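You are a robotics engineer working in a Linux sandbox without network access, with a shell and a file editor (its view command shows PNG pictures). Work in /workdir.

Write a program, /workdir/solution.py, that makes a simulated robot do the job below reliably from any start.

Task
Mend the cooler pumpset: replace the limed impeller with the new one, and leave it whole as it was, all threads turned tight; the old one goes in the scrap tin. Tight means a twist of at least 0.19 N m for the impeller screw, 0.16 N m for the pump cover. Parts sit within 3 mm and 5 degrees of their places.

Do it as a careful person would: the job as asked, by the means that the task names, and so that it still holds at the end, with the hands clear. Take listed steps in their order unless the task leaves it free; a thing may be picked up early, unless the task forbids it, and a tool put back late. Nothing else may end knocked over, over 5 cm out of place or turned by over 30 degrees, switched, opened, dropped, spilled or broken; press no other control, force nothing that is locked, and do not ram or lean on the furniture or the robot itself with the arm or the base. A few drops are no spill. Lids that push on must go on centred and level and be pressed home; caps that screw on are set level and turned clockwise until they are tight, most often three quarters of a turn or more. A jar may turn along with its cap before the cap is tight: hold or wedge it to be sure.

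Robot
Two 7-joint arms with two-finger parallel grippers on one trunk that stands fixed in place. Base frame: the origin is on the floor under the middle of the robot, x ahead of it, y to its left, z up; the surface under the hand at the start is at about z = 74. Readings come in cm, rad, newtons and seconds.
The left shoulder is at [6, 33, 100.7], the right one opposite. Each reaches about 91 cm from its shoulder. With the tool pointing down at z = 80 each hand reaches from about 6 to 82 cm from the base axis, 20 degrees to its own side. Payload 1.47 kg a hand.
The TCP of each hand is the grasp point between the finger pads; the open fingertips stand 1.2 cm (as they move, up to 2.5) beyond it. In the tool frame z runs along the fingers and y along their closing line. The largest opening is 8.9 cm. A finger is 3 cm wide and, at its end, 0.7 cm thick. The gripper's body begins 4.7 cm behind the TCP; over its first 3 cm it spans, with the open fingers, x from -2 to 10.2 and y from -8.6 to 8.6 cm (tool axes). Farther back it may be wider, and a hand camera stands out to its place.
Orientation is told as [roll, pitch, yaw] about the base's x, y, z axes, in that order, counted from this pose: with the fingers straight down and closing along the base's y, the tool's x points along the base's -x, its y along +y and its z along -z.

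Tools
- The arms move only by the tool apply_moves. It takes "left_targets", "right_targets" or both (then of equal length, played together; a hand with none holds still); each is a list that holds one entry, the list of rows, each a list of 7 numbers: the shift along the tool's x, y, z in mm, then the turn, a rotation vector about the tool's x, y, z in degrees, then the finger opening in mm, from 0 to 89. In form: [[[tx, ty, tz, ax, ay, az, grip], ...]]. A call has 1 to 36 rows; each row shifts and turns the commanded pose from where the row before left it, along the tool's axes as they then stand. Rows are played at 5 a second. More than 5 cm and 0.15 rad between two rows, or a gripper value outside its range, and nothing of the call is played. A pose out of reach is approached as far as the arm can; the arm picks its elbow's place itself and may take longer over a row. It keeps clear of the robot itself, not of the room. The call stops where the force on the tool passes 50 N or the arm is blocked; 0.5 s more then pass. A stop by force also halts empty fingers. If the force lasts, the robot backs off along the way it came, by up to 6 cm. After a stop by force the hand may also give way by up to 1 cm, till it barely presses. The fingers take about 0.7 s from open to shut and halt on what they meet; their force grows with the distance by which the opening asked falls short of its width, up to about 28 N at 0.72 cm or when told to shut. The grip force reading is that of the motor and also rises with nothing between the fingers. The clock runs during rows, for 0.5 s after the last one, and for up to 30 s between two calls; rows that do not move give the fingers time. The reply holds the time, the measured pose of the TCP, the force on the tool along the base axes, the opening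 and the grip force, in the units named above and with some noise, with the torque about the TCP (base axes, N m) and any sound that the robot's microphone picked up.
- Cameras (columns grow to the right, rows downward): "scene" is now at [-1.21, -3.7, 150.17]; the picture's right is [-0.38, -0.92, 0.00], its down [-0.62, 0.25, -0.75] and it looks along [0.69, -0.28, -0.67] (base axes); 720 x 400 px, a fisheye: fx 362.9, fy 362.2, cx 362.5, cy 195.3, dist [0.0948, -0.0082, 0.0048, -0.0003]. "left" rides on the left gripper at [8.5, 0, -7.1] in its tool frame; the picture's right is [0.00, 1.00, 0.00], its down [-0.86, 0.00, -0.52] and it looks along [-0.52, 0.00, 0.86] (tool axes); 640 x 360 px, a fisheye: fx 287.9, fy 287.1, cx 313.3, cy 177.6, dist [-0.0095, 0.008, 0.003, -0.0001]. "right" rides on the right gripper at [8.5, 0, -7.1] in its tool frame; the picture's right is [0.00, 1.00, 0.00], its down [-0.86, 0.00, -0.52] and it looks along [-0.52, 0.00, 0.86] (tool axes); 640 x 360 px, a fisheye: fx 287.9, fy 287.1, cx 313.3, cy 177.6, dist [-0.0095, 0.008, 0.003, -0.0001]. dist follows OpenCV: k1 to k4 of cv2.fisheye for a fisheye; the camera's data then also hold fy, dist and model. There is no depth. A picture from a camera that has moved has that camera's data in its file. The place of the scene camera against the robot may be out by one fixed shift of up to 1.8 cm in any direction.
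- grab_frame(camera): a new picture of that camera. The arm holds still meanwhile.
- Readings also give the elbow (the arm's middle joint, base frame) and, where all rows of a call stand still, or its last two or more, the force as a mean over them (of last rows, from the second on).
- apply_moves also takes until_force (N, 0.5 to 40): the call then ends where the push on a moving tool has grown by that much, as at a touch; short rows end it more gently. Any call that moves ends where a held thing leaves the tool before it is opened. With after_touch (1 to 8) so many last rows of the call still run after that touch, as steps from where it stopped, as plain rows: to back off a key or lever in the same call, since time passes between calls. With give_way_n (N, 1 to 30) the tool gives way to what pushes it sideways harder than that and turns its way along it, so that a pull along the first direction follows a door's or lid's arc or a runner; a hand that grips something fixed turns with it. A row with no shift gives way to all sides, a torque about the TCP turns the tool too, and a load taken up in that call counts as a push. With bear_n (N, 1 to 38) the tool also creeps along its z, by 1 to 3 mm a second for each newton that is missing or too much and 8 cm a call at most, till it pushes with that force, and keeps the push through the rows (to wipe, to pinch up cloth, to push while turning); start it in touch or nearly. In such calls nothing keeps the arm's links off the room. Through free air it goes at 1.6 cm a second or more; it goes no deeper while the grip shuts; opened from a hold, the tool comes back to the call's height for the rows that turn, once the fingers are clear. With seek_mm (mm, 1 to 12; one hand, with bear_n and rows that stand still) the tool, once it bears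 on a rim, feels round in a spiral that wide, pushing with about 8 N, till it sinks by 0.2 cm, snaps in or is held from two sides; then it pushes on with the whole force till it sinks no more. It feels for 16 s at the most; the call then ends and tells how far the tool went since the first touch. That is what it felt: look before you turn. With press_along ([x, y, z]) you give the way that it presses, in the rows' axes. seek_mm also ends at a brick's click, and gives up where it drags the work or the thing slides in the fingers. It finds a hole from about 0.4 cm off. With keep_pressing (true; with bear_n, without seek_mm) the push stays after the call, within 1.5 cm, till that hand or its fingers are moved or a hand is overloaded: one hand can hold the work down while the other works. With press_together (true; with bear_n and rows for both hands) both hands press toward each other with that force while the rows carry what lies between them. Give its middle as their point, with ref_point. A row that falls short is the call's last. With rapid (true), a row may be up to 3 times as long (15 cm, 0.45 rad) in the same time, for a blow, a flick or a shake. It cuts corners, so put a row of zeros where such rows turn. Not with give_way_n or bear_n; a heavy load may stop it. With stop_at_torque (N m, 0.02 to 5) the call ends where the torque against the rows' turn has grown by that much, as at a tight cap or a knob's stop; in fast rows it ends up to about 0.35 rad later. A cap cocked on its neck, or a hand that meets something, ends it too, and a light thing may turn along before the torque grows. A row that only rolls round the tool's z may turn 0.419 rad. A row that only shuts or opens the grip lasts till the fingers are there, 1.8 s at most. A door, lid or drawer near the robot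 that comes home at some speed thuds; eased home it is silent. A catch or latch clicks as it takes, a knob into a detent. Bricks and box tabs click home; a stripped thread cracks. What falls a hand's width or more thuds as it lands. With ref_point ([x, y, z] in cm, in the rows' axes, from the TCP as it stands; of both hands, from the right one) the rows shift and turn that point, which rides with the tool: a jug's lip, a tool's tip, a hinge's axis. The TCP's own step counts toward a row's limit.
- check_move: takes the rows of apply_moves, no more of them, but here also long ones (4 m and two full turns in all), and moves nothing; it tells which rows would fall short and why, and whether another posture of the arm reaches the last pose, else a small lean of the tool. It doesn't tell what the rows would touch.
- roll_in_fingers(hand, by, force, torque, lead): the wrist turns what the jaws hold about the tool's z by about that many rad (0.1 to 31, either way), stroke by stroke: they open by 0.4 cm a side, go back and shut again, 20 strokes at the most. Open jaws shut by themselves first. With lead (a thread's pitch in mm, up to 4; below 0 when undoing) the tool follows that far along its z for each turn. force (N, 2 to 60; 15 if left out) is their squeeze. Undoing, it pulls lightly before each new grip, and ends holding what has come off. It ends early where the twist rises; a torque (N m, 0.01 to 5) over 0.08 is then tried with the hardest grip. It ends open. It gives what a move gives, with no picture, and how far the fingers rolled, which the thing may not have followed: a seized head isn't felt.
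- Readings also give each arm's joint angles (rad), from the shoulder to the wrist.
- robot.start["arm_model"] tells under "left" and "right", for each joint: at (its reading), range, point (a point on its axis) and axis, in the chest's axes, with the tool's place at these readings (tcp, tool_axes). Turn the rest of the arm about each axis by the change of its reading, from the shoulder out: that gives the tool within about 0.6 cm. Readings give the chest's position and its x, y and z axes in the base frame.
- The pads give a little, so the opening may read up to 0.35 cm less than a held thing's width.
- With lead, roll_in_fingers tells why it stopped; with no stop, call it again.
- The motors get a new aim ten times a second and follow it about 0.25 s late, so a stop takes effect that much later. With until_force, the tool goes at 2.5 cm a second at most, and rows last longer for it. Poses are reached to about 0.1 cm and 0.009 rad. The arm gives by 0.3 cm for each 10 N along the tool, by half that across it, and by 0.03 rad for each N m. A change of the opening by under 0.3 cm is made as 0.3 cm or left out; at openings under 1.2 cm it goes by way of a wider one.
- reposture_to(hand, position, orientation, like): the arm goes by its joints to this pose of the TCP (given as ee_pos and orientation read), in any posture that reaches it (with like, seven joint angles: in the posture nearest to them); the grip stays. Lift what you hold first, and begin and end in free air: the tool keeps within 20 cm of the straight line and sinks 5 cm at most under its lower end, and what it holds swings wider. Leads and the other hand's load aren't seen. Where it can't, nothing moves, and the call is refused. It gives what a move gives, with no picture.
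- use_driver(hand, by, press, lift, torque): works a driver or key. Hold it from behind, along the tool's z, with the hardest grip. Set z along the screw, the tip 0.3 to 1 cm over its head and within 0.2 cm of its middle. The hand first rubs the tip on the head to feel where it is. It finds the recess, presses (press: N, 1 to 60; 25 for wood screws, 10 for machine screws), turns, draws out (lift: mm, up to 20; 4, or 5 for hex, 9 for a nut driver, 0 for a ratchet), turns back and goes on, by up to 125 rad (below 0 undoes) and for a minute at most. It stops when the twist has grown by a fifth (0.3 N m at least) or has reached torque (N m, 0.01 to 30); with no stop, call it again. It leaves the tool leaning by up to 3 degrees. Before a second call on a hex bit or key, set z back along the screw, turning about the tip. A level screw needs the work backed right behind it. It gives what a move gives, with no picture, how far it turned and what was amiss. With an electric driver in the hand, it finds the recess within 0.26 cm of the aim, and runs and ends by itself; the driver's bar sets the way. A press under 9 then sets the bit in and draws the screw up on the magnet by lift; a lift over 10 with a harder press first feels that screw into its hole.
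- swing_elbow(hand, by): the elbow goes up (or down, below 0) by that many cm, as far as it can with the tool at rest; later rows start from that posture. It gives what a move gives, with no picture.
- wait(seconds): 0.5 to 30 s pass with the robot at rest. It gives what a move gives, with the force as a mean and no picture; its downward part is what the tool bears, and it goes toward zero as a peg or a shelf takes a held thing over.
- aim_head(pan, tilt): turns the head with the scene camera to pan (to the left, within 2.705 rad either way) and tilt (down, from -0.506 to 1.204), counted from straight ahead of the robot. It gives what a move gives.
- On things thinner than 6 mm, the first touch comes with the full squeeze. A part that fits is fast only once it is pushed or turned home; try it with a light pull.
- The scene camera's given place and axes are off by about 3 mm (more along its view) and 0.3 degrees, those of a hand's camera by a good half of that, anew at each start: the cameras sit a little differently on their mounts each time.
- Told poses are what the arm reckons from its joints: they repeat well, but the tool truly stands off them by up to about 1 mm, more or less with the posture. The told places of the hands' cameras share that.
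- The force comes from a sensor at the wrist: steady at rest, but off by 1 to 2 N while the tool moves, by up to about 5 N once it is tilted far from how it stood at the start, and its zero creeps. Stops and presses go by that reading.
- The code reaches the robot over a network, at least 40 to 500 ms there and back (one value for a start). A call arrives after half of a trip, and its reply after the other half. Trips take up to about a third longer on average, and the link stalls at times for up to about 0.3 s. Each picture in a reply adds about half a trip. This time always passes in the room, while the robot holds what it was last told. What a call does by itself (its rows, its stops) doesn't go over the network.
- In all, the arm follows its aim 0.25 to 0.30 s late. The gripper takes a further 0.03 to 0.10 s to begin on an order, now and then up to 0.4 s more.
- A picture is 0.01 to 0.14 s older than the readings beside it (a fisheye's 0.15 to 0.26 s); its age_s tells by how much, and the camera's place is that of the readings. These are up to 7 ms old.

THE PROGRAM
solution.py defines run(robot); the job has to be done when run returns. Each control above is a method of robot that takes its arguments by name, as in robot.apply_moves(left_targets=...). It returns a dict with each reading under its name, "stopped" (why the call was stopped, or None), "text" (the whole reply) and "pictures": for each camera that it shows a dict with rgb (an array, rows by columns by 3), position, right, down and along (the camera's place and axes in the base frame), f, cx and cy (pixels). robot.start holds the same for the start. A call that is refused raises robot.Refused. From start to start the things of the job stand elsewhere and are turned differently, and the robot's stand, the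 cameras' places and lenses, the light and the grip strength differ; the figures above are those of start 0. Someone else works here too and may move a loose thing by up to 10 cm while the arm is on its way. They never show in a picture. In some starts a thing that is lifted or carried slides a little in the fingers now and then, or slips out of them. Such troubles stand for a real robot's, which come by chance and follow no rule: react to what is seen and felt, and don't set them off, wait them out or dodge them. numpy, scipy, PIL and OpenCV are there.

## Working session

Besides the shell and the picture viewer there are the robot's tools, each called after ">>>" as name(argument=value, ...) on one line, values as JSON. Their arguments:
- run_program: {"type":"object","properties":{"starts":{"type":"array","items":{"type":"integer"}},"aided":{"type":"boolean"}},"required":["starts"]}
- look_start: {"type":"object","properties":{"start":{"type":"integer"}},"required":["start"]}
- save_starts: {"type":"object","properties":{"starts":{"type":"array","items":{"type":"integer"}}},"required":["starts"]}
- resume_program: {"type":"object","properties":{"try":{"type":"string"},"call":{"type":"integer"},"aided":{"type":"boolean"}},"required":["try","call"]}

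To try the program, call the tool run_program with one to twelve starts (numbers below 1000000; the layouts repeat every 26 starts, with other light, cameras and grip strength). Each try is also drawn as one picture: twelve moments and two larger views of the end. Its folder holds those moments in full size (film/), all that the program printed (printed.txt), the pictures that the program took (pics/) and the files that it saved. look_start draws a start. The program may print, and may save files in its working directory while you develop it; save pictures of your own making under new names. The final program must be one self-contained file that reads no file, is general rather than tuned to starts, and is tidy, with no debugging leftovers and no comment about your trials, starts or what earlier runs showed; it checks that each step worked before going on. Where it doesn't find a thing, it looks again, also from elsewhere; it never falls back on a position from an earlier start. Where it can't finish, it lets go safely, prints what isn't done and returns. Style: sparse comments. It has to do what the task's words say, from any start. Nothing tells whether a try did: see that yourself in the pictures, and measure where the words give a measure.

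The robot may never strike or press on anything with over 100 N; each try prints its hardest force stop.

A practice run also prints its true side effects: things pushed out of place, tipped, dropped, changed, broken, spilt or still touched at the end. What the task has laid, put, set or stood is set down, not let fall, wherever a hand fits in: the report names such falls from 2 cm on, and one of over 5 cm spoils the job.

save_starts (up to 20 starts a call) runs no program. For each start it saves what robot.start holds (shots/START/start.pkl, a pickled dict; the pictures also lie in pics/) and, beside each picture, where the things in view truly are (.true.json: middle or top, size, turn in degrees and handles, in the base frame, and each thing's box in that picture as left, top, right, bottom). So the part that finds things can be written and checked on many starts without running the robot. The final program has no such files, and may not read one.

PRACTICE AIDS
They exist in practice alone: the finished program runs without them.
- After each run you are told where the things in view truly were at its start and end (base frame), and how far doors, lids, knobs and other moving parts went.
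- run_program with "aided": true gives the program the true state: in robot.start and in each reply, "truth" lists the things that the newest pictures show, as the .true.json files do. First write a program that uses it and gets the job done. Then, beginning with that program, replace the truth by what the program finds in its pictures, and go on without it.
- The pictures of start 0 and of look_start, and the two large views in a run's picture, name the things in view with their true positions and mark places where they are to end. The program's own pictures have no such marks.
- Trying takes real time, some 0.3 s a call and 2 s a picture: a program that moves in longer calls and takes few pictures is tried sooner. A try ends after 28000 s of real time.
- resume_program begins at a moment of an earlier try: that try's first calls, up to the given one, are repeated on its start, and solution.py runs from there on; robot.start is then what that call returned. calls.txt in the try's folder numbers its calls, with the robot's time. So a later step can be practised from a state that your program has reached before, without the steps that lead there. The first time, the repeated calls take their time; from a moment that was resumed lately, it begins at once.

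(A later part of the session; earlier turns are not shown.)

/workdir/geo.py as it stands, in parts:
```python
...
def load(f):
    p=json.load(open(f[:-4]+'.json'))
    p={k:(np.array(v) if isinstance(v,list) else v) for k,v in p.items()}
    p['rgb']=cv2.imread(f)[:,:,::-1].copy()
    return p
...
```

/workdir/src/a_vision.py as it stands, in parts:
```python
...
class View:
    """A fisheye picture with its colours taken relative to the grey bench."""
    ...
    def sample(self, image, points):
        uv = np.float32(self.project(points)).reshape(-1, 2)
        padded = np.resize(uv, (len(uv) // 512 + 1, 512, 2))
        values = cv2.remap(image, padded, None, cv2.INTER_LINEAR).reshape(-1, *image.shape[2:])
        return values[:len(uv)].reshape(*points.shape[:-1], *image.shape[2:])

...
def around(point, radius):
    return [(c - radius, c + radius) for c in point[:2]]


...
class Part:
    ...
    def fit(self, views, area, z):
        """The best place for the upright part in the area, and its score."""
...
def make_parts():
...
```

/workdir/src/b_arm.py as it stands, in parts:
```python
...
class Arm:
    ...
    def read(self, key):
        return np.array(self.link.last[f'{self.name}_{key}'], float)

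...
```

```bash
cd /workdir && cat src/b_arm.py && cat src/c_job.py && cat src/z_dev.py && cat tv3.py && cat mk.sh
```

```text
class Trouble(Exception):
    pass


@dataclass
class Pose:
    """TCP place, turn about the vertical (not wrapped) and a level rotation vector that tilts the tool."""
    p: np.ndarray
    yaw: float
    tilt: np.ndarray = field(default_factory=lambda: np.zeros(3))

    @property
    def axes(self):
        turn = Rotation.from_rotvec(self.tilt, degrees=True) * Rotation.from_euler('z', self.yaw, degrees=True)
        return turn.as_matrix() * [-1, 1, -1]

    def beyond(self, length):
        return self.p + length * self.axes[:, 2]

    def placing(self, length, point):
        """The same attitude, with the point so far beyond the TCP."""
        return replace(self, p=point - length * self.axes[:, 2])

    def raised(self, height):
        return replace(self, p=self.p + height * UP)

    def at_yaw(self, yaw):
        """The pose turned about the vertical, tilt and all."""
        return Pose(self.p, yaw, Rotation.from_euler('z', yaw - self.yaw, degrees=True).apply(self.tilt))

    def toward(self, other, share):
        return Pose(*(a + share * (b - a) for a, b in zip(vars(self).values(), vars(other).values())))

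    def share(self, goal, now):
        """How much of the way to the goal lies behind the third pose."""
        way, gone = (np.append(pose.p - self.p, 0.05 * (pose.yaw - self.yaw)) for pose in (goal, now))
        return gone @ way / (way @ way + 1e-9)

    def to_base(self, points):
        return points @ self.axes.T + self.p


class Link:
    """The robot, with its latest readings."""

    def __init__(self, robot):
        self.robot, self.last = robot, robot.start

    def call(self, name, **arguments):
        try:
            reply = getattr(self.robot, name)(**arguments)
        except self.robot.Refused as refusal:
            raise Trouble(f'{name} was refused: {refusal}')
        if 'left_ee_pos' in reply:
            self.last = reply
        return reply

    def picture(self, camera):
        return self.call('grab_frame', camera=camera)['pictures'][camera]


class Arm:
    REACH = 64.4

    def __init__(self, link, name):
        self.link, self.name = link, name
        self.side = 1 if name == 'left' else -1
        self.shoulder = np.array([6.0, 33.0 * self.side, 100.7])
        self.opening = min(self.width, 8.9)
        self.load, self.hang = None, 2.5
        self.resync()

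    def read(self, key):
        return np.array(self.link.last[f'{self.name}_{key}'], float)

    @property
    def width(self):
        return float(self.read('grip_width'))

    @property
    def z(self):
        return float(self.read('ee_pos')[2])

    @property
    def pose(self):
        p = self.read('ee_pos')
        turn = Rotation.from_euler('xyz', self.read('orientation'))
        axis = turn.apply(UP)
        tilt = unit(np.cross(UP, axis)) * np.degrees(np.arctan2(np.hypot(*axis[:2]), axis[2]))
        yaw = (Rotation.from_rotvec(-tilt, degrees=True) * turn).as_rotvec(degrees=True)[2]
        rough = self.bearing(p) + self.side * np.degrees(self.read('joint angles')[6] + np.pi)
        return Pose(p, yaw + 360 * round((rough - yaw) / 360), tilt)

    def resync(self):
        self.aim, self.readings = self.pose, 1

    def bearing(self, p):
        return float(np.degrees(np.arctan2(p[1] - self.shoulder[1], p[0] - self.shoulder[0])))

    def yaws(self, p):
        """The lowest and highest yaw that the last joint allows at this place."""
        return sorted(self.bearing(p) + self.side * spin for spin in (30, 330))

    def stretch(self, pose):
        """Distance from the shoulder to the wrist."""
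        flange, axis = pose.beyond(-24.7), pose.axes[:, 2]
        back = self.shoulder - flange
        return float(np.linalg.norm(back - 7.6 * unit(back - axis * (back @ axis))))

    def within_reach(self, pose, reach=REACH):
        """The pose, leaned about the lowest point of hand and load as far as the reach demands."""
        bearing = np.radians(self.bearing(pose.p))
        outward = np.array([np.sin(bearing), -np.cos(bearing), 0])
        for lean in np.arange(0, 40, 0.5):
            leaned = replace(pose, tilt=pose.tilt + lean * outward).placing(self.hang, pose.beyond(self.hang))
            if self.stretch(leaned) <= reach:
                return leaned
        raise Trouble(f'a place is out of reach of the {self.name} arm')

    def rows_between(self, a, b, step, roll):
        rolls = np.array_equal(a.tilt, b.tilt)
        turn = abs(b.yaw - a.yaw) / roll if rolls else (abs(b.yaw - a.yaw) + np.linalg.norm(b.tilt - a.tilt)) / 8.0
        count = int(np.ceil(max(np.linalg.norm(b.p - a.p) / step, turn, 1)))
        poses = [a.toward(b, i / count) for i in range(count + 1)]
        rows = []
        for first, second in zip(poses, poses[1:]):
            turn = Rotation.from_matrix(first.axes.T @ second.axes).as_rotvec(degrees=True)
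            shift = 10 * (second.p - first.p) @ first.axes
            rows.append([float(v) for v in (*shift, *turn * [not rolls, not rolls, 1], 10 * self.opening)])
        return rows

    def go(self, *moves, step=4.0, roll=23.5, **options):
        """Plays poses, finger openings and pauses (None); returns whether a stop that was asked for ended them."""
        start, rows = self.aim, []
        for move in moves:
            if isinstance(move, float):
                self.opening = move
                if move > 0:
                    self.load, self.hang = None, 2.5
            goal = move if isinstance(move, Pose) else self.aim
            rows += self.rows_between(self.aim, goal, step, roll)
            self.aim = goal
        for first in range(0, len(rows), 36):
            reply = self.link.call('apply_moves', **{f'{self.name}_targets': [rows[first:first + 36]]}, **options)
            if reply['stopped'] or 'out of reach' in reply['text']:
                self.aim = start.toward(self.aim, start.share(self.aim, self.pose))
                break
        self.follow('bear_n' in options)
        self.check_load()
        if 'out of reach' in reply['text'] or reply['stopped'] and not options:
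            self.resync()
            raise Trouble(f'the {self.name} arm did not get where it should')
        return bool(reply['stopped'])

    def follow(self, lost):
        """Draws the reckoned aim toward the readings, which scatter about it by the joints' friction."""
        pose = self.pose
        pushed = np.linalg.norm(self.read('force')) > 2.0
        if lost or np.linalg.norm(pose.p - self.aim.p) > (4.0 if pushed else 0.6):
            self.resync()
        elif not pushed and abs(pose.yaw - self.aim.yaw) < 2.0:
            self.readings += 1
            self.aim = self.aim.toward(pose, max(1 / self.readings, 0.15))

    def check_load(self):
        if self.load and self.width < 0.6 * self.load.width:
            part, self.load, self.hang = self.load, None, 2.5
            raise Trouble(f'the {part.name} slipped out of the fingers')

    def holds(self, width):
        return abs(self.width - width) < 0.25

    def lower(self, goal, force=3.0, step=0.15, past=0.0, short=0.2):
        """Goes down till it is at the goal or meets something; returns how far above the goal it ended."""
        for _ in range(4):
            before = self.z
            met = self.go(goal.raised(-past), step=step, until_force=force)
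            if not met or self.z < goal.p[2] + short or self.z > before - 0.06:
                break
        return self.z - goal.p[2]

    def unwind(self, pose):
        """Goes to a pose near the trunk by the joints, with the elbow in the arm's upright plane."""
        bearing = self.bearing(pose.p)
        like = [np.radians(-self.side * bearing), -0.3, 0, 1.8, 0, 1.7,
                np.radians(self.side * (pose.yaw - bearing) - 180)]
        orientation = Rotation.from_matrix(pose.axes * [-1, 1, -1]).as_euler('xyz')
        self.link.call('reposture_to', hand=self.name, position=pose.p.tolist(),
                       orientation=orientation.tolist(), like=[float(v) for v in like])
        self.resync()

    def view(self):
        pose = self.pose
        hidden = [pose.to_base(points) for points in finger_hulls(self.width)]
        return View(self.link.picture(self.name), hidden)


class Job:
    def __init__(self, robot):
        self.link = Link(robot)
        self.left, self.right = Arm(self.link, 'left'), Arm(self.link, 'right')
        self.parts = make_parts()
        self.strainer, self.cover, self.old, self.new, self.screw, self.driver, self.tin = self.parts
        self.fitted = [self.old, self.screw, self.cover, self.strainer]
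        self.pump = None
        self.holster, self.flats = None, 0.0
        self.worker = self.busy = None

    # Room

    def seat(self, part):
        return self.pump + part.seat * UP

    def pump_top(self):
        return self.pump[2] + max([17.7] + [part.seat + part.height for part in self.fitted])

    def obstacles(self, but=None):
        """Upright cylinders as rows of x, y, radius, top."""
        pump, block = self.pump[:2], self.holster[:2]
        spout = unit(block - pump)
        things = [(*pump, 4.7, self.pump_top()), (*pump + 5 * spout, 2.8, TABLE + 12.5)]
        things += [(*pump + along * spout, 7.3, TABLE + 2.3) for along in (-3, 3)]
        if but is not self.driver:
            things += [(*block + along * spout, 3.2, TABLE + 5.0) for along in (0, -3, -6)]
        for part in self.parts:
            if part is not but and part not in self.fitted and part.at is not None:
                things.append((*part.at[:2], part.radius, part.at[2] + part.height))
        return np.array(things)

    def room(self, pose, opening, but=None):
        """The least gap between the hand and anything else."""
        half = opening / 2
        side = [(-0.8, half + 0.3, 1.8, 0.7), (0.8, half + 0.3, 1.8, 0.7), (0, half + 0.7, -1.0, 1.6),
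                (0, half + 1.9, -4.5, 2.2), (0, 2.5, -10.0, 4.0)]
        balls = np.array([(x, s * y, z, r) for x, y, z, r in side for s in (-1, 1)]
                         + [(0, 0, -16, 4.8), (0, 0, -24, 6.0), (8.5, 0, -7.0, 2.6), (5, 0, -10, 2.2)])
        centres, things = pose.to_base(balls[:, :3]), self.obstacles(but)
        level = np.linalg.norm(centres[:, None, :2] - things[:, :2], axis=-1) - things[:, 2]
        above = centres[:, None, 2] - things[:, 3]
        gaps = np.where((level > 0) & (above > 0), np.hypot(level, above), np.maximum(level, above)).min(1)
        return float(min((gaps - balls[:, 3]).min(), centres[-2, 2] - TABLE - 2.6))

    def free_spot(self, arms):
        spots = grid(((34, 58), (-40, 40)), 2.0, TABLE)
        things = self.obstacles()
        gaps = (np.linalg.norm(spots[:, None, :2] - things[:, :2], axis=-1) - things[:, 2]).min(1)
        far = np.max([np.linalg.norm(spots[:, :2] - arm.shoulder[:2], axis=1) for arm in arms], 0)
        near = np.min([np.linalg.norm(spots[:, :2] - arm.shoulder[:2], axis=1) for arm in arms], 0)
        cost = (np.linalg.norm(spots - self.pump, axis=1) + 10 * np.maximum(10.5 - gaps, 0)
                + 20 * np.maximum(far - 63, 0) + 20 * np.maximum(42 - near, 0))
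        return spots[np.argmin(cost)]

    def travel(self, arm, goal, step=4.0):
        """Up, over whatever lies near the way, and down to the goal."""
        if self.busy not in (None, arm):
            self.park(self.busy)
        self.busy = arm
        here, things = arm.aim, self.obstacles(arm.load)
        way = np.linspace(here.p[:2], goal.p[:2], 20)
        near = np.linalg.norm(way[:, None] - things[:, :2], axis=-1).min(0) < things[:, 2] + 10
        low, end = here.beyond(arm.hang)[2], goal.beyond(arm.hang)[2]
        height = max(things[near, 3].max(initial=TABLE) + 1.2, end)
        moves = []
        if low < height - 0.1:
            here = arm.within_reach(here.raised(height - low))
            moves += [here, None]
        over = arm.within_reach(goal.raised(height - end))
        spare = 8.0 * np.linalg.norm(over.p - here.p) / step + 10
        if abs(over.yaw - here.yaw) > spare:
            moves.append(replace(here, yaw=np.clip(here.yaw, over.yaw - spare, over.yaw + spare)))
        moves += [over, None]
        if height > end + 0.1:
            moves += [arm.within_reach(goal), None]
        arm.go(*moves, step=step)

    def rest_pose(self, arm):
        p = np.array([36.0, 36.0 * arm.side, 111.0])
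        return Pose(p, arm.bearing(p) + 30 * arm.side, np.array([-12.0 * arm.side, -12, 0]))

    def park(self, arm):
        self.busy = None
        self.travel(arm, self.rest_pose(arm))
        self.busy = None

    # Looking

    def overview(self, pan=0.0):
        """Three views of the bench, with both hands drawn back."""
        for arm in (self.left, self.right):
            arm.unwind(self.rest_pose(arm))
        self.link.call('aim_head', pan=pan, tilt=0.9)
        return [View(self.link.picture('scene')), self.left.view(), self.right.view()]

    def survey(self):
        views = self.overview()
        wanted = {self.strainer: TABLE + self.strainer.seat, self.driver: TABLE + 0.76,
                  self.new: TABLE, self.tin: TABLE}
        for part, z in wanted.items():
            at, score = part.fit(views, BENCH, z)
            log('survey', part.name, at, score)
            if score < 0.3:
                raise Trouble(f'the {part.name} is not to be seen')
            part.at = at
        self.pump = self.strainer.at - self.strainer.seat * UP
        self.holster = self.driver.at.copy()
        self.worker = self.left if self.pump[1] > 2.0 else self.right

    def sight(self, arm, part):
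        """Looks at the part from close by; returns whether it is still about where it was thought to be."""
        view = arm.view()
        at, score = part.fit([view], around(part.at, 12.0), part.at[2])
        log('sight', part.name, at, score)
        if score < 0.4:
            raise Trouble(f'the {part.name} is not where it was')
        moved, part.at = apart(at, part.at), at
        if part is self.driver:
            turn = np.exp(1j * np.linspace(0, 2 * np.pi, 72, endpoint=False))
            rim = np.multiply.outer([1.65, 1.75, 1.85, 1.95], np.stack([turn.real, turn.imag, 0 * turn.real], -1))
            yellow = view.sample(view.mask('yellow'), at + 8.6 * UP + rim).mean(0)
            self.flats = np.degrees(np.angle(-yellow @ turn ** 4)) / 4
            log('flats', self.flats, abs(yellow @ turn ** 4) / 72)
        return moved < 2.5

    # Picking up and putting down

    def grip_pose(self, part, yaw, pitch=0.0):
        closing = np.array([-np.sin(np.radians(yaw)), np.cos(np.radians(yaw)), 0])
        return Pose(part.at, yaw, -pitch * closing).placing(2.5, part.at + (part.grip - 2.5) * UP)

    def plan_grip(self, arm, part, turn):
        """The best grip and its cost; with a turn, the hand stands upright and has room to turn by so much."""
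        low, high = arm.yaws(part.at)
        yaws = np.arange(low - 15, high - turn + 16, 15)
        if part is self.driver:
            yaws = np.arange(low - 15 + (self.flats - low + 15) % 90, high - turn + 16, 90)
< truncated lines 338-365 >
            if cost > 5:
                raise Trouble(f'there is no room to grip the {part.name}')
            arm.opening = part.width + 2.2
            self.travel(arm, pose.raised(6.0))
            before = part.at
            if self.sight(arm, part):
                break
        else:
            raise Trouble(f'the {part.name} does not stay in its place')
        pose = replace(pose, p=pose.p + part.at - before)
        if part is self.driver:
            pose.yaw += (self.flats - pose.yaw + 45) % 90 - 45
        arm.go(pose.raised(2.5), step=2.0)
        if arm.lower(pose, force=5.0, step=0.5) > 0.3:
            raise Trouble(f'the fingers met something above the {part.name}')
        if centred:
            pose = self.centre(arm, part, pose)
        else:
            arm.go(0.0)
            if not arm.holds(part.width):
                raise Trouble(f'the fingers missed the {part.name}')
        self.hold(arm, part)
        return pose

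    def hold(self, arm, part):
        arm.load, arm.hang, part.at = part, part.grip, None

    def put(self, arm, spot, attitude, step=3.5):
        part = arm.load
        pose = attitude.at_yaw(np.clip(attitude.yaw, *arm.yaws(spot))).placing(2.5, spot + (part.grip - 2.5) * UP)
        self.travel(arm, pose.raised(1.0), step=step)
        gap = arm.lower(pose, force=2.5, step=0.2, past=0.5)
        log('put', part.name, spot, gap)
        if gap > 0.8:
            raise Trouble(f'the {part.name} does not come down on the bench')
        part.at = spot
        arm.go(part.width + 1.6, arm.within_reach(arm.aim.raised(part.height - part.grip + 4.0)), step=2.0)

    def put_aside(self, arm, arms=None, step=3.5):
        spot = self.free_spot(arms or [arm])
        self.put(arm, spot, Pose(spot, arm.aim.yaw), step)

    # Work on the pump

    def over_seat(self, part, height=0.0, below_top_yaw=0.0):
        yaw = self.worker.yaws(self.pump)[1] - below_top_yaw
        return Pose(self.seat(part) + (part.grip + height) * UP, yaw)

    def feel_top(self, part):
        """How far the part stands proud of its seat, felt with the shut fingertips."""
        arm = self.worker
        pose = Pose(self.seat(part) + (part.height + 2.44) * UP, arm.aim.yaw)
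        arm.go(pose.raised(0.9), None, 0.0, step=2.0)
        proud = arm.lower(pose, force=2.0, step=0.12, past=0.8)
        arm.go(pose.raised(proud + 0.6))
        log('top', part.name, proud)
        return proud

    def wind(self, part, angle, pitch, height, width=None, **options):
        """One stroke of the fingers on a threaded part, clockwise if the angle is positive. It ends holding."""
        arm, width = self.worker, width or part.width
        pose = self.over_seat(part, height, 0 if angle > 0 else 300)
        if arm.opening > 0 or abs(arm.aim.yaw - pose.yaw) > 20:
            arm.go(width + 1.0, replace(arm.aim, yaw=pose.yaw), pose, None, 0.0, step=1.5)
            if not arm.holds(width):
                raise Trouble(f'the fingers missed the {part.name}')
        start = arm.aim
        stopped = arm.go(replace(start.raised(-pitch * angle / 360), yaw=start.yaw - angle), **options)
        return start.yaw - arm.pose.yaw, stopped

    def is_free(self, arm):
        pose = arm.aim
        free = not arm.go(pose.raised(0.4), step=0.1, until_force=3.5)
        if not free:
            arm.go(pose)
        return free

    def unscrew(self, part, turns, pitch, undone=0.0):
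        for stroke in range(14):
            undone -= self.wind(part, -300, pitch, min(undone / 360, turns) * pitch)[0]
            if undone > 360 * turns + 30 and self.is_free(self.worker):
                return
        raise Trouble(f'the {part.name} does not come undone')

    def insert(self, part, rest, lead):
        """Lowers the held part until it stands `rest` above its seat, from `lead` higher."""
        arm, pose = self.worker, self.over_seat(part, rest)
        self.travel(arm, pose.raised(lead + 0.8), step=3.5)
        arm.go(pose.raised(lead), None)
        gap = arm.lower(pose, force=2.5, step=0.08 * max(lead, 1), past=0.3)
        log('insert', part.name, gap)
        if gap > 0.25:
            arm.go(None, None, None, bear_n=5, seek_mm=3)
            gap = arm.z - pose.p[2]
            log('seek', gap)
        if gap > 0.25:
            raise Trouble(f'the {part.name} does not go into its place')
        self.fitted.append(part)

    def remove_strainer(self):
        arm, part = self.worker, self.strainer
        arm.opening = part.width + 2.6
        self.travel(arm, self.over_seat(part, 3.5, 90))
        self.sight(arm, part)
        self.pump = part.at - part.seat * UP
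        self.pump[2] += self.feel_top(part)
        arm.go(part.width + 2.0)
        pose = self.over_seat(part, 0, 90)
        if arm.lower(pose, force=5.0, step=0.5) > 0.3:
            raise Trouble('the fingers met something above the strainer')
        for _ in range(3):
            found = self.centre(arm, part, pose)
            self.pump[:2] = found.p[:2]
            log('pump', self.pump)
            if apart(found.p, pose.p) < 0.2:
                break
            pose = self.over_seat(part, 0, 90)
            arm.go(part.width + 1.4, replace(arm.aim, yaw=pose.yaw), pose, None)
        self.hold(arm, part)
        arm.go(arm.within_reach(found.raised(3.3)), step=0.3)
        self.fitted.remove(part)
        self.put_aside(arm)

    def remove_cover(self):
        arm, part = self.worker, self.cover
        arm.opening = 6.8
        self.travel(arm, self.over_seat(part, 2.0, 300))
        undone = -self.wind(part, -300, 0.3, -2.2, width=5.55)[0]
        arm.go(6.8, arm.aim.raised(2.2), step=1.5)
        self.unscrew(part, 2.0, 0.3, undone)
        self.hold(arm, part)
        arm.go(self.over_seat(part, 4.5), step=1.0)
        self.fitted.remove(part)
        self.put_aside(arm)

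    def drive(self, angle, **options):
        arm, part = self.right, self.driver
        home = self.take(arm, part)
        self.holster = home.beyond(part.grip)
        arm.go(arm.within_reach(home.raised(5.2)), step=1.0)
        tip = self.seat(self.screw) + (self.screw.height + 0.6) * UP
        pose = arm.within_reach(Pose(tip + part.grip * UP, arm.yaws(tip)[1]), 63.5)
        self.travel(arm, pose)
        arm.go(pose, None)
        reply = self.link.call('use_driver', hand=arm.name, by=np.radians(angle), press=10, lift=4, **options)
        arm.resync()
        arm.check_load()
        log('tip', arm.pose.beyond(part.grip) - self.seat(self.screw))
        self.travel(arm, home.raised(5.2))
        arm.go(home.raised(4.7), None)
        gap = arm.lower(home, force=3.0, step=0.3, past=0.3)
        log('holster', gap)
        if gap > 0.5:
            arm.go(None, None, None, bear_n=5, seek_mm=4)
            if arm.lower(replace(home, p=np.append(arm.aim.p[:2], home.p[2])), force=4.0, step=0.3, past=0.3) > 0.5:
                raise Trouble('the screwdriver does not go back into its block')
        part.at = self.holster.copy()
        arm.go(part.width + 2.0, arm.within_reach(home.raised(5.5)), step=2.0)
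        return reply

    def loosen_screw(self):
        self.drive(-140)

    def remove_impeller(self):
        arm = self.worker
        arm.opening = 2.0
        self.travel(arm, self.over_seat(self.screw, 1.8, 300))
        self.feel_top(self.screw)
        arm.go(2.0)
        self.unscrew(self.screw, 6.3, 0.08, 100)
        arm.lower(self.over_seat(self.screw, 0.5), force=2.0, step=0.08, past=0.1)
        arm.go(3.0)
        pose = self.over_seat(self.old)
        arm.lower(pose, force=4.0, step=0.5)
        arm.go(0.0)
        if not arm.holds(self.old.width):
            raise Trouble('the fingers missed the limed impeller')
        self.hold(arm, self.old)
        if arm.go(pose.raised(3.3), step=0.25, until_force=10):
            raise Trouble('the limed impeller does not come off')
        self.fitted.clear()
        self.put_aside(arm, [self.left, self.right], step=2.0)

    def fit_impeller(self):
        arm, part = self.worker, self.new
        if self.plan_grip(arm, part, 90)[0] > 2:
            other = min((self.left, self.right), key=lambda one: self.plan_grip(one, part, 0)[0] + (one is not arm))
            pose = self.take(other, part, centred=False)
            self.put(other, self.free_spot([arm, other]), pose)
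        self.take(arm, part)
        self.insert(part, 0.0, 3.1)
        arm.go(3.0)

    def fit_screw(self):
        arm, part = self.worker, self.screw
        cost, pose = self.plan_grip(arm, self.old, 90)
        arm.opening = 2.2
        self.travel(arm, pose.raised(6.0))
        stood = self.old.at
        self.sight(arm, self.old)
        if apart(stood, self.old.at) < 0.4:
            self.old.at = stood
        pose = replace(pose, p=self.old.at + (part.seat - self.old.seat + part.grip) * UP)
        arm.go(pose.raised(1.5), step=2.0)
        arm.lower(pose, force=3.0, step=0.3)
        pose = self.centre(arm, part, pose)
        self.hold(arm, part)
        arm.go(pose.raised(1.8), step=0.5)
        self.insert(part, 0.5, 0.9)
        done = 0.0
        for _ in range(12):
            turned, stopped = self.wind(part, 300, 0.08, max(0.5 - 0.08 * done / 360, 0), stop_at_torque=0.08)
            done += turned
            if stopped and done > 360 * 5.5 or done > 360 * 6.6:
                break
        arm.go(2.0)
        self.feel_top(part)

    def tighten_screw(self):
        self.drive(720, torque=0.38)

    def fit_cover(self):
        arm, part = self.worker, self.cover
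        self.take(arm, part)
        self.insert(part, 0.6, 1.4)
        done = 0.0
        for _ in range(6):
            turned, stopped = self.wind(part, 300, 0.3, max(0.6 - 0.3 * done / 360, 0), stop_at_torque=0.2)
            done += turned
            if stopped:
                arm.go(replace(arm.aim, yaw=arm.aim.yaw - 6), None, None, roll=2.0)
                log('twist', arm.read('torque'), done)
                if arm.read('torque')[2] > 0.25:
                    break
        arm.go(4.5)
        self.feel_top(part)

    def fit_strainer(self):
        arm, part = self.worker, self.strainer
        self.take(arm, part)
        self.insert(part, 0.15, 4.0)
        pose = arm.aim
        arm.go(pose.raised(-3.6), step=0.2, until_force=32)
        arm.go(pose, 4.5, step=0.5)
        self.feel_top(part)

    def scrap_old(self):
        arm = min((self.left, self.right), key=lambda one: apart(one.shoulder, self.tin.at))
        self.take(arm, self.old, centred=False)
        for _ in range(3):
            spot = self.tin.at + 0.4 * UP
            pose = Pose(spot + self.old.grip * UP, np.clip(arm.aim.yaw, *arm.yaws(spot)))
            self.travel(arm, pose.raised(13.0))
            if self.sight(arm, self.tin):
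                break
        spot = self.tin.at + 0.4 * UP
        self.put(arm, spot, arm.within_reach(replace(pose, p=spot + self.old.grip * UP)))
        self.travel(arm, pose.raised(9.0))
        self.sight(arm, self.old)
        self.park(arm)


def run(robot):
    job = Job(robot)
    steps = [job.survey, job.remove_strainer, job.remove_cover, job.loosen_screw, job.remove_impeller,
             job.fit_impeller, job.fit_screw, job.tighten_screw, job.fit_cover, job.fit_strainer, job.scrap_old]
    for step in steps:
        log('STEP', step.__name__)
        step()


# ---------------- development wrapper ----------------
import traceback
np.set_printoptions(precision=2, suppress=True)
_state = {'n': 0, 'clock': 0, 'seen': {}}

def log(*a):
    print('   >>', *[round(v, 2) if isinstance(v, float) else v for v in a])

class _Spy:
    def __init__(s, robot):
        s.r = robot; s.start = robot.start; s.Refused = robot.Refused; s.rel = {}; s.last = robot.start; s.h = 'right'
    def __getattr__(s, name):
        f = getattr(s.r, name)
        def g(**kw):
            rep = f(**kw)
            _state['n'] += 1
            h = kw.get('hand') or ('left' if 'left_targets' in kw else 'right' if 'right_targets' in kw else s.h)
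            s.h = h
            opts = {k: (round(float(v), 2) if isinstance(v, float) else v) for k, v in kw.items() if not k.endswith('_targets') and k not in ('hand', 'position', 'orientation', 'like')}
            if 'left_ee_pos' in rep:
                s.last = rep
                n = len(kw.get(h + '_targets', [[]])[0])
                ex = [l for l in rep['text'].split('\n') if l and not l.startswith(('left_', 'right_', 'chest', 'head', 'clock', 'stopped: stopped in', 'stopped in', 'left joints allow', 'right joints allow'))]
                st = (rep['stopped'] or '').replace('the force on the tool changed by as much as was asked', 'TOUCH').split('; the commanded')[0]
                print(_state['n'], 't%.1f' % rep['clock'], h[0].upper(), name if name != 'apply_moves' else 'r%d' % n, opts or '', rep[h + '_ee_pos'],
                      np.round(np.degrees(rep[h + '_orientation']), 1), 'F', rep[h + '_force'], 'Tz', rep[h + '_torque'][2], 'w', rep[h + '_grip_width'], 'J', ' '.join('%.1f' % v for v in rep[h + '_joint angles']), st, *ex)
            else:
                print(_state['n'], name, opts)
            p = np.array(s.last[h + '_ee_pos']); R = Rotation.from_euler('xyz', s.last[h + '_orientation']).as_matrix() * [-1, 1, -1]
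            for t in rep.get('truth', []) or []:
                if 'centre' not in t: continue
                c = np.array(t['centre']); key = (tuple(t['centre']), t.get('tilt'))
                if _state['seen'].get(t['name']) != key:
                    _state['seen'][t['name']] = key
                    rel = (c - p) @ R
                    print('        T', t['name'], t['centre'], 'tilt', t.get('tilt'), 'yaw', t['yaw'], ('rel %s' % rel) if np.linalg.norm(rel) < 8 else '')
            return rep
        return g

_run = run
def run(robot):
    try:
        _run(_Spy(robot))
    except Exception:
        print(traceback.format_exc())
        for c in ('left', 'right', 'scene'): robot.grab_frame(camera=c)
import geo
exec(open('src/a_vision.py').read())
P=dict((p.name,p) for p in make_parts())
for f,c in [('runs/017_start1/pics/056_right.png',(69,-37)),('runs/008_start0/pics/163_right.png',(69,-32)),('runs/003_start0/pics/025_right.png',(69,-32)),('runs/009_start0/pics/196_right.png',(69,-32)),('runs/006_start0/pics/151_right.png',(69,-32))]:
    view=View(geo.load(f)); at,sc=P['screwdriver'].fit([view],around(c,3),74.76)
    turn = np.exp(1j * np.linspace(0, 2 * np.pi, 72, endpoint=False))
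    rim = np.multiply.outer([1.65, 1.75, 1.85, 1.95], np.stack([turn.real, turn.imag, 0 * turn.real], -1))
    yellow = view.sample(view.mask('yellow'), at + 8.6 * UP + rim).mean(0)
    print(at,sc,np.degrees(np.angle(-yellow @ turn ** 4)) / 4, abs(yellow @ turn ** 4) / 72)
cat src/a_vision.py src/b_arm.py src/c_job.py src/z_dev.py > solution.py
python3 -c "import ast;ast.parse(open('solution.py').read())"
```

```bash
cd /workdir && sed -n 140,185p src/c_job.py; sed -i 's#runs/017_start1/pics/056_right.png#runs/017_start1/pics/072_right.png#' tv3.py; python3 tv3.py; ls runs/008_start0/pics runs/003_start0/pics runs/009_start0/pics runs/006_start0/pics | grep png | tr '\n' ' '
```

```text
            yaws = np.arange(low - 15 + (self.flats - low + 15) % 90, high - turn + 16, 90)
        options = []
        for pitch in [0] if turn else [0, 8, -8, 16, -16, 24, -24, 32, -32]:
            for yaw in yaws:
                poses = [self.grip_pose(part, yaw + some, pitch) for some in np.arange(0, turn + 1, 45)]
                if arm.stretch(poses[0].raised(2.5)) <= arm.REACH:
                    room = min(self.room(pose, part.width + 2.0, part) for pose in poses)
                    cost = abs(pitch) / 16 + 2 * max(2.5 - room, 0) + abs(yaw + turn - high) / 600
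                    options.append((cost, poses[0]))
        return min(options, key=lambda option: option[0], default=(np.inf, None))

    def centre(self, arm, part, pose):
        """Grips twice, a quarter turn apart, which centres a loose part in the hand and the hand on a fast one."""
        moves = []
        for turn in (90, 0):
            arm.go(*moves, 0.0)
            if not arm.holds(part.width):
                arm.go(part.width + 2.0)
                raise Trouble(f'the fingers missed the {part.name}')
            closing = pose.axes[:, 1]
            pose = replace(pose, p=pose.p + closing * ((arm.pose.p - pose.p) @ closing), yaw=pose.yaw + turn)
            moves = [part.width + 1.4, replace(arm.aim, yaw=pose.yaw), pose, None]
        return pose

    def take(self, arm, part, centred=True):
        turn = 90 if centred else 0
        for _ in range(4):
            cost, pose = self.plan_grip(arm, part, turn)
            log('plan', part.name, cost, pose)
            if cost > 5:
                raise Trouble(f'there is no room to grip the {part.name}')
            arm.opening = part.width + 2.2
            self.travel(arm, pose.raised(6.0))
            before = part.at
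            if self.sight(arm, part):
                break
        else:
            raise Trouble(f'the {part.name} does not stay in its place')
        pose = replace(pose, p=pose.p + part.at - before)
        if part is self.driver:
            pose.yaw += (self.flats - pose.yaw + 45) % 90 - 45
        arm.go(pose.raised(2.5), step=2.0)
        if arm.lower(pose, force=5.0, step=0.5) > 0.3:
            raise Trouble(f'the fingers met something above the {part.name}')
        if centred:
            pose = self.centre(arm, part, pose)
[ 68.7609375 -37.0015625  74.76     ] 0.9645150899887085 4.280163448812862 0.06993951529797436
[ 69.028125  -32.0015625  74.76     ] 0.981274425983429 5.465704146572561 0.0797002098810845
[ 68.671875 -31.971875  74.76    ] 0.9497047662734985 3.0909896968718766 0.0551563689591291
[ 68.9984375 -32.15       74.76     ] 0.9749718904495239 8.735782163247285 0.08012712968198352
[ 68.85    -32.03125  74.76   ] 0.9539483785629272 4.899253487504416 0.037707488772941916
000_left.png 000_right.png 000_scene.png 002_left.png 004_left.png 007_left.png 009_left.png 013_right.png 015_right.png 018_right.png 020_right.png 023_right.png 025_right.png 028_right.png 030_right.png 129_right.png 131_right.png 141_right.png 145_right.png 147_right.png 151_right.png 154_right.png 163_right.png 166_right.png 170_right.png 172_right.png 175_right.png 178_right.png 180_right.png 183_right.png 186_right.png 189_right.png 184_right.png 190_right.png 192_right.png 196_right.png 203_right.png 206_right.png 209_right.png 212_right.png 215_right.png 218_right.png 220_right.png 222_right.png 
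```

```bash
cd /workdir && cat > tv4.py <<'E'
import geo
from PIL import Image
exec(open('src/a_vision.py').read())
P=dict((p.name,p) for p in make_parts())
ims=[]
for f,c in [('runs/017_start1/pics/072_right.png',(69,-37)),('runs/008_start0/pics/163_right.png',(69,-32)),('runs/003_start0/pics/025_right.png',(69,-32)),('runs/009_start0/pics/196_right.png',(69,-32)),('runs/006_start0/pics/151_right.png',(69,-32))]:
    pic=geo.load(f)
    view=View(pic); at,sc=P['screwdriver'].fit([view],around(c,3),74.76)
    col=[]
    for h in (8.6,9.3):
        g=np.stack(np.meshgrid(np.linspace(-3,3,240),np.linspace(3,-3,240)),-1)
        pts=np.concatenate([g+at[:2],np.full((240,240,1),at[2]+h)],-1)
        col.append(view.sample(np.float32(pic['rgb']),pts))
    ims.append(np.vstack(col))
    print(view.eye)
Image.fromarray(np.uint8(np.hstack(ims))).save('v/flats.png')
E
python3 tv4.py; grep -h "stubby" runs/017_start*/printed.txt | head
```

```text
[ 71.15 -29.    94.9 ]
[ 60.51 -32.13  95.12]
[ 51.41 -28.05  97.12]
[ 60.59 -31.93 106.08]
[ 60.42 -26.6   93.08]
        T stubby screwdriver [69.0, -36.6, 79.5] tilt 83 yaw 90.0 
        T stubby screwdriver [68.9, -36.6, 79.5] tilt 83 yaw 78.0 rel [ 0.34 -0.01  2.56]
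        T stubby screwdriver [69.0, -36.6, 79.5] tilt 83 yaw 91.0 rel [0.37 0.09 2.56]
        T stubby screwdriver [69.0, -21.6, 79.5] tilt 83 yaw 90.0 
```

View /workdir/v/flats.png

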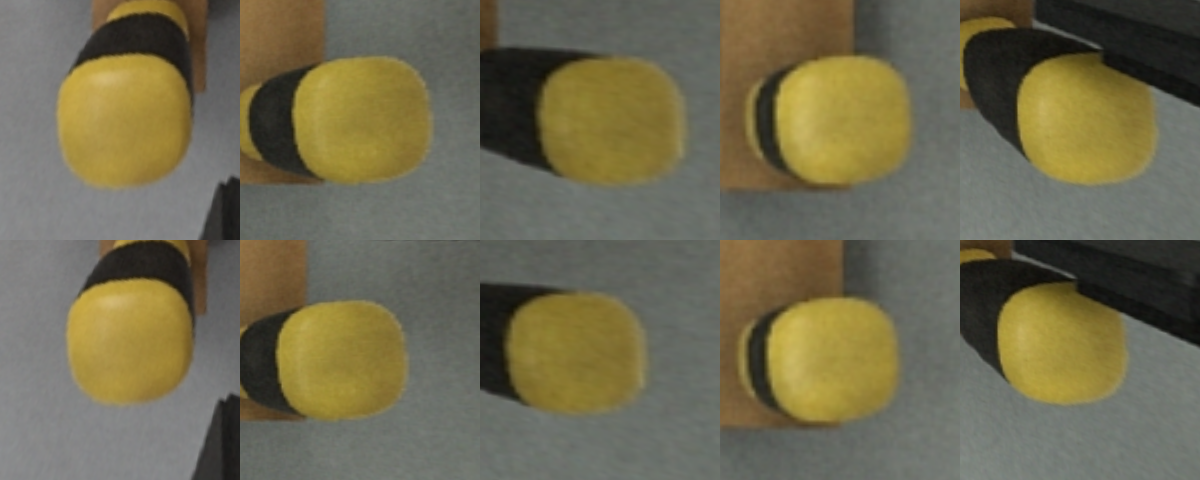

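```bash
cd /workdir && sh mk.sh
```

```text
(no output)
```

>>> run_program(starts=[0,2,4,8,9,10,12,13,16,17,19,21], aided=true)

```text
start 0: the program ran to its end; ended at 75 s after 36 calls; force stops 0; side effects: none; picture: runs/018_start0/film.png
truly, at the start (base frame, cm): new impeller middle [43.8, -19.0, 75.4], turned -116.0 degrees; pump cover middle [65.0, -5.0, 90.6], turned -90.0 degrees; pump strainer middle [65.0, -5.0, 91.3], turned -90.0 degrees; kpump scrap top [58.8, 13.2, 74.4], turned -75.0 degrees
truly, at the end (base frame, cm): new impeller middle [43.8, -19.0, 75.4], turned -116.0 degrees; impeller screw middle [65.0, -5.0, 91.4], turned -90.0 degrees; pump cover middle [54.0, -27.9, 75.9], turned 71.0 degrees; pump strainer middle [45.9, -4.0, 77.8], turned -88.0 degrees; limed impeller middle [65.0, -5.0, 90.3], turned -90.0 degrees; kpump scrap top [58.8, 13.2, 74.4], turned -75.0 degrees; stubby screwdriver middle [69.0, -31.6, 79.5], turned 90.0 degrees; scrap tin middle [58.8, 13.2, 75.6], turned -75.0 degrees
.3] Tz -0.01 w 3.0 J -0.0 0.8 0.8 1.1 -0.6 1.4 -2.4 
        T pump cover [65.0, -5.0, 91.8] tilt 0 yaw 91.0 rel [ 0.02 -0.01  2.9 ]
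29 t66.1 R r4  [64.97, -4.94, 98.04] [-0.1 -0.1 -4.3] F [-0.1, 0.0, -0.4] Tz -0.01 w 3.0 J 0.0 0.8 0.8 1.0 -0.6 1.5 -2.4 
        T pump cover [64.9, -4.9, 95.2] tilt 0 yaw 91.0 rel [0.08 0.04 2.84]
30 t70.6 R r18  [53.98, -27.96, 79.8] [  0.   0. -24.] F [0.1, -0.4, 0.1] Tz -0.01 w 3.0 J -0.7 0.4 0.8 2.2 -0.5 0.7 -2.3 
        T pump cover [54.0, -27.9, 76.9] tilt 0 yaw 71.0 rel [0.01 0.06 2.9 ]
31 t72.8 R r8 {'until_force': 2.5} [53.99, -27.95, 78.77] [  0.    0.  -24.1] F [-0.1, 0.0, 0.3] Tz 0.0 w 3.0 J -0.7 0.5 0.8 2.2 -0.5 0.7 -2.3 stopped in row 8 (right hand): TOUCH
        T pump cover [54.0, -27.9, 75.9] tilt 0 yaw 71.0 rel [0.01 0.05 2.87]
   >> put cover [ 54. -28.  74.] -0.03
32 t74.2 R r3  [53.99, -28.0, 81.79] [  0.    0.  -24.1] F [-0.1, -0.3, -0.4] Tz -0.01 w 4.56 J -0.7 0.4 0.9 2.2 -0.4 0.8 -2.3 
   >> STEP loosen_screw
   >> plan screwdriver 0.1 Pose(p=array([ 68.64, -31.96,  81.95]), yaw=np.float64(-180.0), tilt=array([ 0., -0.,  0.]))
Traceback (most recent call last):
  File "solution.py", line 207, in call
    reply = getattr(self.robot, name)(**arguments)
  File "solution.py", line 805, in g
    rep = f(**kw)
Refused: row 9 steps farther than a row can; nothing moved

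During handling of the above exception, another exception occurred:

Traceback (most recent call last):
  File "solution.py", line 833, in run
    _run(_Spy(robot))
    ~~~~^^^^^^^^^^^^^
  File "solution.py", line 788, in run
    step()
    ~~~~^^
  File "solution.py", line 681, in loosen_screw
    self.drive(-140)
    ~~~~~~~~~~^^^^^^
  File "solution.py", line 657, in drive
    home = self.take(arm, part)
  File "solution.py", line 523, in take
    self.travel(arm, pose.raised(6.0))
    ~~~~~~~~~~~^^^^^^^^^^^^^^^^^^^^^^^
  File "solution.py", line 430, in travel
    arm.go(*moves, step=step)
    ~~~~~~^^^^^^^^^^^^^^^^^^^
  File "solution.py", line 300, in go
    reply = self.link.call('apply_moves', **{f'{self.name}_targets': [rows[first:first + 36]]}, **options)
  File "solution.py", line 209, in call
    raise Trouble(f'{name} was refused: {refusal}')
<run_path>.Trouble: apply_moves was refused: row 9 steps farther than a row can; nothing moved

start 2: the program ran to its end; ended at 198 s after 68 calls; force stops 0; side effects: kpump screw is still touched; picture: runs/018_start2/film.png
truly, at the start (base frame, cm): new impeller middle [51.7, -17.9, 75.4], turned 44.0 degrees; pump cover middle [65.0, 0.0, 90.6], turned -90.0 degrees; pump strainer middle [65.0, 0.0, 91.3], turned -90.0 degrees; kpump scrap top [69.0, 30.1, 74.4], turned -95.0 degrees
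truly, at the end (base frame, cm): new impeller middle [51.7, -17.9, 75.4], turned 44.0 degrees; impeller screw middle [65.0, 0.0, 91.7], turned 172.0 degrees; pump cover middle [47.9, 10.1, 75.9], turned 90.0 degrees; pump strainer middle [48.0, -5.9, 77.8], turned -90.0 degrees; limed impeller middle [65.0, 0.0, 90.3], turned -90.0 degrees; kpump scrap top [69.0, 30.1, 74.4], turned -95.0 degrees; stubby screwdriver middle [69.0, -26.6, 79.5], turned 91.0 degrees; scrap tin middle [69.0, 30.1, 75.6], turned -95.0 degrees; leaflet middle [93.0, 30.2, 87.3], turned -83.0 degrees
 1.4 -0.3 1.1 -1.4 
   >> STEP remove_impeller
52 t153.9 R r21  [65.11, -0.05, 96.13] [ 0.2  0.  59. ] F [0.0, 0.3, -0.3] Tz 0.01 w 1.97 J 0.6 0.8 -0.1 0.8 0.1 1.5 2.6 
53 t155.6 R r3  [65.11, -0.07, 95.68] [ 0.2  0.  59.1] F [-0.5, -0.1, -0.1] Tz 0.01 w 0.0 J 0.6 0.8 -0.1 0.8 0.1 1.5 2.6 
54 t158.4 R r15 {'until_force': 2.0} [65.16, -0.06, 94.75] [ 0.2  0.  59.1] F [-0.3, -0.1, 0.6] Tz 0.01 w 0.0 J 0.6 0.8 -0.1 0.9 0.1 1.4 2.6 stopped in row 11 (right hand): TOUCH
55 t159.5 R r1  [65.15, -0.08, 95.35] [ 0.2  0.  59.1] F [-0.1, 0.0, 0.0] Tz 0.01 w 0.0 J 0.6 0.8 -0.1 0.9 0.1 1.4 2.6 
   >> top screw 0.03
56 t160.6 R r1  [65.15, -0.07, 95.34] [ 0.2  0.  59.1] F [0.0, 0.0, 0.1] Tz 0.01 w 1.99 J 0.6 0.8 -0.1 0.9 0.1 1.4 2.6 
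57 t162.8 R r5  [65.1, -0.05, 94.51] [ 0.1 -0.1 59.1] F [0.8, 0.4, 2.3] Tz 0.0 w 0.89 J 0.6 0.8 -0.1 0.9 0.1 1.4 2.6 
58 t166.2 R r13  [65.09, -0.06, 94.54] [ 0.  -0.2 -0.8] F [0.4, 0.4, -0.1] Tz 0.02 w 0.89 J 0.2 0.9 0.7 0.9 -0.5 1.5 -2.4 
59 t171.1 R r17  [65.09, -0.07, 94.56] [ 0.1  0.  59.3] F [-0.3, 0.1, 2.2] Tz 0.0 w 0.89 J 0.6 0.8 -0.1 0.9 0.1 1.4 2.6 
60 t174.6 R r13  [65.07, -0.04, 94.58] [ 0.1  0.1 -0.7] F [-3.2, -1.2, 0.2] Tz 0.0 w 0.89 J 0.2 0.9 0.7 0.9 -0.5 1.5 -2.4 
61 t179.1 R r17  [65.09, -0.09, 94.67] [ 0.2 -0.1 59.2] F [-1.0, -0.9, -0.1] Tz -0.01 w 0.89 J 0.6 0.8 -0.1 0.9 0.1 1.4 2.6 
62 t182.4 R r13  [65.07, -0.07, 94.71] [ 0.   0.1 -0.5] F [-0.4, 0.4, -2.1] Tz 0.02 w 0.89 J 0.2 0.9 0.7 0.9 -0.5 1.5 -2.4 
63 t188.0 R r17  [65.06, -0.11, 94.67] [-0.2  0.2 59.1] F [-1.2, -2.1, 0.0] Tz 0.01 w 0.89 J 0.6 0.8 -0.1 0.9 0.1 1.4 2.6 
64 t191.3 R r13  [65.01, -0.01, 94.71] [-0.2  0.3 -0.6] F [-4.0, 0.1, -3.2] Tz 0.01 w 0.89 J 0.2 0.9 0.7 0.9 -0.5 1.5 -2.4 
65 t197.1 R r17  [65.09, -0.07, 95.02] [ 0.1 -0.1 59. ] F [-0.3, 0.0, 1.8] Tz 0.03 w 0.0 J 0.6 0.8 -0.2 0.9 0.1 1.4 2.6 
Traceback (most recent call last):
  File "solution.py", line 833, in run
    _run(_Spy(robot))
    ~~~~^^^^^^^^^^^^^
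  File "solution.py", line 788, in run
    step()
    ~~~~^^
  File "solution.py", line 689, in remove_impeller
    self.unscrew(self.screw, 6.3, 0.08, 100)
    ~~~~~~~~~~~~^^^^^^^^^^^^^^^^^^^^^^^^^^^^
  File "solution.py", line 599, in unscrew
    undone -= self.wind(part, -300, pitch, min(undone / 360, turns) * pitch)[0]
              ~~~~~~~~~^^^^^^^^^^^^^^^^^^^^^^^^^^^^^^^^^^^^^^^^^^^^^^^^^^^^^
  File "solution.py", line 585, in wind
    raise Trouble(f'the fingers missed the {part.name}')
<run_path>.Trouble: the fingers missed the screw

start 4: the program ran to its end; ended at 208 s after 71 calls; force stops 0; side effects: kpump screw is still touched; picture: runs/018_start4/film.png
truly, at the start (base frame, cm): new impeller middle [51.9, 1.9, 75.4], turned 11.0 degrees; pump cover middle [65.0, 5.0, 90.6], turned -90.0 degrees; pump strainer middle [65.0, 5.0, 91.3], turned -90.0 degrees; kpump scrap top [67.1, 35.5, 74.4], turned -121.0 degrees
truly, at the end (base frame, cm): new impeller middle [51.9, 1.9, 75.4], turned 11.0 degrees; impeller screw middle [65.0, 5.0, 91.7], turned -71.0 degrees; pump cover middle [50.0, -12.0, 75.9], turned 70.0 degrees; pump strainer middle [48.0, 16.1, 77.8], turned -90.0 degrees; limed impeller middle [65.0, 5.0, 90.3], turned -90.0 degrees; kpump scrap top [67.1, 35.5, 74.4], turned -121.0 degrees; stubby screwdriver middle [69.0, -21.6, 79.5], turned 89.0 degrees; scrap tin middle [67.1, 35.5, 75.6], turned -121.0 degrees; leaflet middle [93.5, 27.4, 87.3], turned -75.0 degrees
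 F [-0.1, -0.4, 0.5] Tz 0.01 w 0.0 J 3.0 -0.9 -2.1 1.1 -0.8 1.5 -2.3 stopped in row 11 (left hand): TOUCH
57 t170.5 L r1  [64.91, 4.92, 95.37] [-0.1  0.   4.3] F [-0.1, -0.3, 0.2] Tz 0.02 w 0.0 J 3.0 -0.9 -2.1 1.1 -0.8 1.5 -2.3 
   >> top screw 0.08
58 t171.7 L r1  [64.91, 4.92, 95.36] [-0.1  0.   4.3] F [0.1, -0.3, 0.2] Tz 0.02 w 1.99 J 3.0 -0.9 -2.1 1.1 -0.8 1.5 -2.3 
59 t173.9 L r5  [64.98, 5.03, 94.44] [-0.1 -0.1  4.5] F [-0.1, 2.2, 2.4] Tz 0.02 w 0.89 J 3.0 -0.9 -2.1 1.1 -0.8 1.5 -2.3 
60 t177.2 L r13  [65.0, 5.05, 94.52] [  0.3   0.2 -54.9] F [0.7, 2.3, 2.4] Tz 0.0 w 0.89 J 3.1 -0.9 -2.1 1.1 -0.7 1.5 3.0 
61 t181.8 L r17  [65.01, 5.01, 94.49] [ 0.1 -0.1  4.8] F [-0.7, 2.1, 1.6] Tz 0.01 w 0.89 J 3.0 -1.2 -1.6 1.1 -1.2 1.7 -2.2 
62 t185.1 L r13  [65.02, 5.02, 94.57] [  0.2  -0.1 -54.8] F [2.7, 1.6, 0.4] Tz 0.0 w 0.89 J 3.0 -0.9 -2.1 1.1 -0.8 1.5 3.0 
63 t189.8 L r17  [65.0, 5.01, 94.54] [0.2 0.  4.6] F [-1.5, 1.9, 0.5] Tz 0.01 w 0.89 J 3.0 -1.2 -1.6 1.1 -1.2 1.7 -2.2 
64 t193.1 L r13  [65.02, 5.05, 94.65] [  0.1   0.1 -55.1] F [0.8, 2.9, 0.0] Tz 0.0 w 0.89 J 3.1 -0.9 -2.1 1.1 -0.8 1.5 3.0 
65 t197.7 L r17  [64.92, 5.03, 94.65] [ 0.  -0.1  4.4] F [-0.8, 1.1, 0.1] Tz 0.01 w 0.89 J 3.0 -1.2 -1.6 1.1 -1.2 1.7 -2.2 
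66 t200.9 L r13  [65.0, 5.07, 94.79] [  0.    0.6 -55.1] F [-0.6, 3.7, -0.2] Tz 0.0 w 0.89 J 3.1 -0.9 -2.1 1.1 -0.8 1.5 3.0 
67 t205.9 L r17  [64.99, 5.04, 94.83] [ 0.  -0.1  4.6] F [-0.8, 2.0, 0.0] Tz 0.02 w 0.89 J 3.0 -1.2 -1.6 1.1 -1.2 1.7 -2.2 
68 t208.1 L r13  [64.96, 4.86, 95.0] [   0.1   -0.1 -175.5] F [-1.0, -1.2, 2.3] Tz 0.01 w 0.0 J 3.0 -1.0 -1.9 1.1 -1.0 1.6 0.9 stopped in row 8 (left hand): the held thing left the tool
Traceback (most recent call last):
  File "solution.py", line 833, in run
    _run(_Spy(robot))
    ~~~~^^^^^^^^^^^^^
  File "solution.py", line 788, in run
    step()
    ~~~~^^
  File "solution.py", line 689, in remove_impeller
    self.unscrew(self.screw, 6.3, 0.08, 100)
    ~~~~~~~~~~~~^^^^^^^^^^^^^^^^^^^^^^^^^^^^
  File "solution.py", line 599, in unscrew
    undone -= self.wind(part, -300, pitch, min(undone / 360, turns) * pitch)[0]
              ~~~~~~~~~^^^^^^^^^^^^^^^^^^^^^^^^^^^^^^^^^^^^^^^^^^^^^^^^^^^^^
  File "solution.py", line 587, in wind
    stopped = arm.go(replace(start.raised(-pitch * angle / 360), yaw=start.yaw - angle), **options)
  File "solution.py", line 308, in go
    raise Trouble(f'the {self.name} arm did not get where it should')
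<run_path>.Trouble: the left arm did not get where it should

start 8: the program ran to its end; ended at 186 s after 61 calls; force stops 0; side effects: kpump screw is still touched; picture: runs/018_start8/film.png
truly, at the start (base frame, cm): new impeller middle [76.9, -12.1, 75.4], turned 62.0 degrees; pump cover middle [65.0, -5.0, 90.6], turned -90.0 degrees; pump strainer middle [65.0, -5.0, 91.3], turned -90.0 degrees; kpump scrap top [73.0, 18.1, 74.4], turned -83.0 degrees
truly, at the end (base frame, cm): new impeller middle [76.9, -12.1, 75.4], turned 62.0 degrees; impeller screw middle [65.0, -5.0, 91.6], turned -135.0 degrees; pump cover middle [46.1, 2.0, 75.9], turned 91.0 degrees; pump strainer middle [48.0, -12.0, 77.8], turned -90.0 degrees; limed impeller middle [65.0, -5.0, 90.3], turned -90.0 degrees; kpump scrap top [73.0, 18.1, 74.4], turned -83.0 degrees; stubby screwdriver middle [69.0, -31.6, 79.5], turned 92.0 degrees; scrap tin middle [73.0, 18.1, 75.6], turned -83.0 degrees; leaflet middle [95.9, 13.5, 87.3], turned -80.0 degrees
row 17 (right hand): TOUCH
        T stubby screwdriver [69.0, -31.6, 79.5] tilt 83 yaw 95.0 rel [0.37 0.04 2.52]
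   >> holster 0.07
46 t145.3 R r4  [69.02, -31.98, 87.44] [  0.1  -0.1 -83. ] F [-0.6, 0.2, 0.4] Tz 0.0 w 5.04 J -0.4 0.7 0.6 1.4 -0.5 1.1 -1.4 
   >> STEP remove_impeller
47 t150.4 R r21  [65.01, -5.03, 96.06] [ 0.1  0.  55.5] F [-0.5, 0.3, 0.2] Tz -0.02 w 1.96 J 0.4 0.7 0.1 1.1 -0.0 1.4 2.6 
48 t152.2 R r3  [65.04, -5.01, 95.56] [ 0.1 -0.1 55.5] F [-0.3, 0.2, 0.5] Tz 0.0 w 0.0 J 0.4 0.7 0.1 1.1 -0.0 1.4 2.6 
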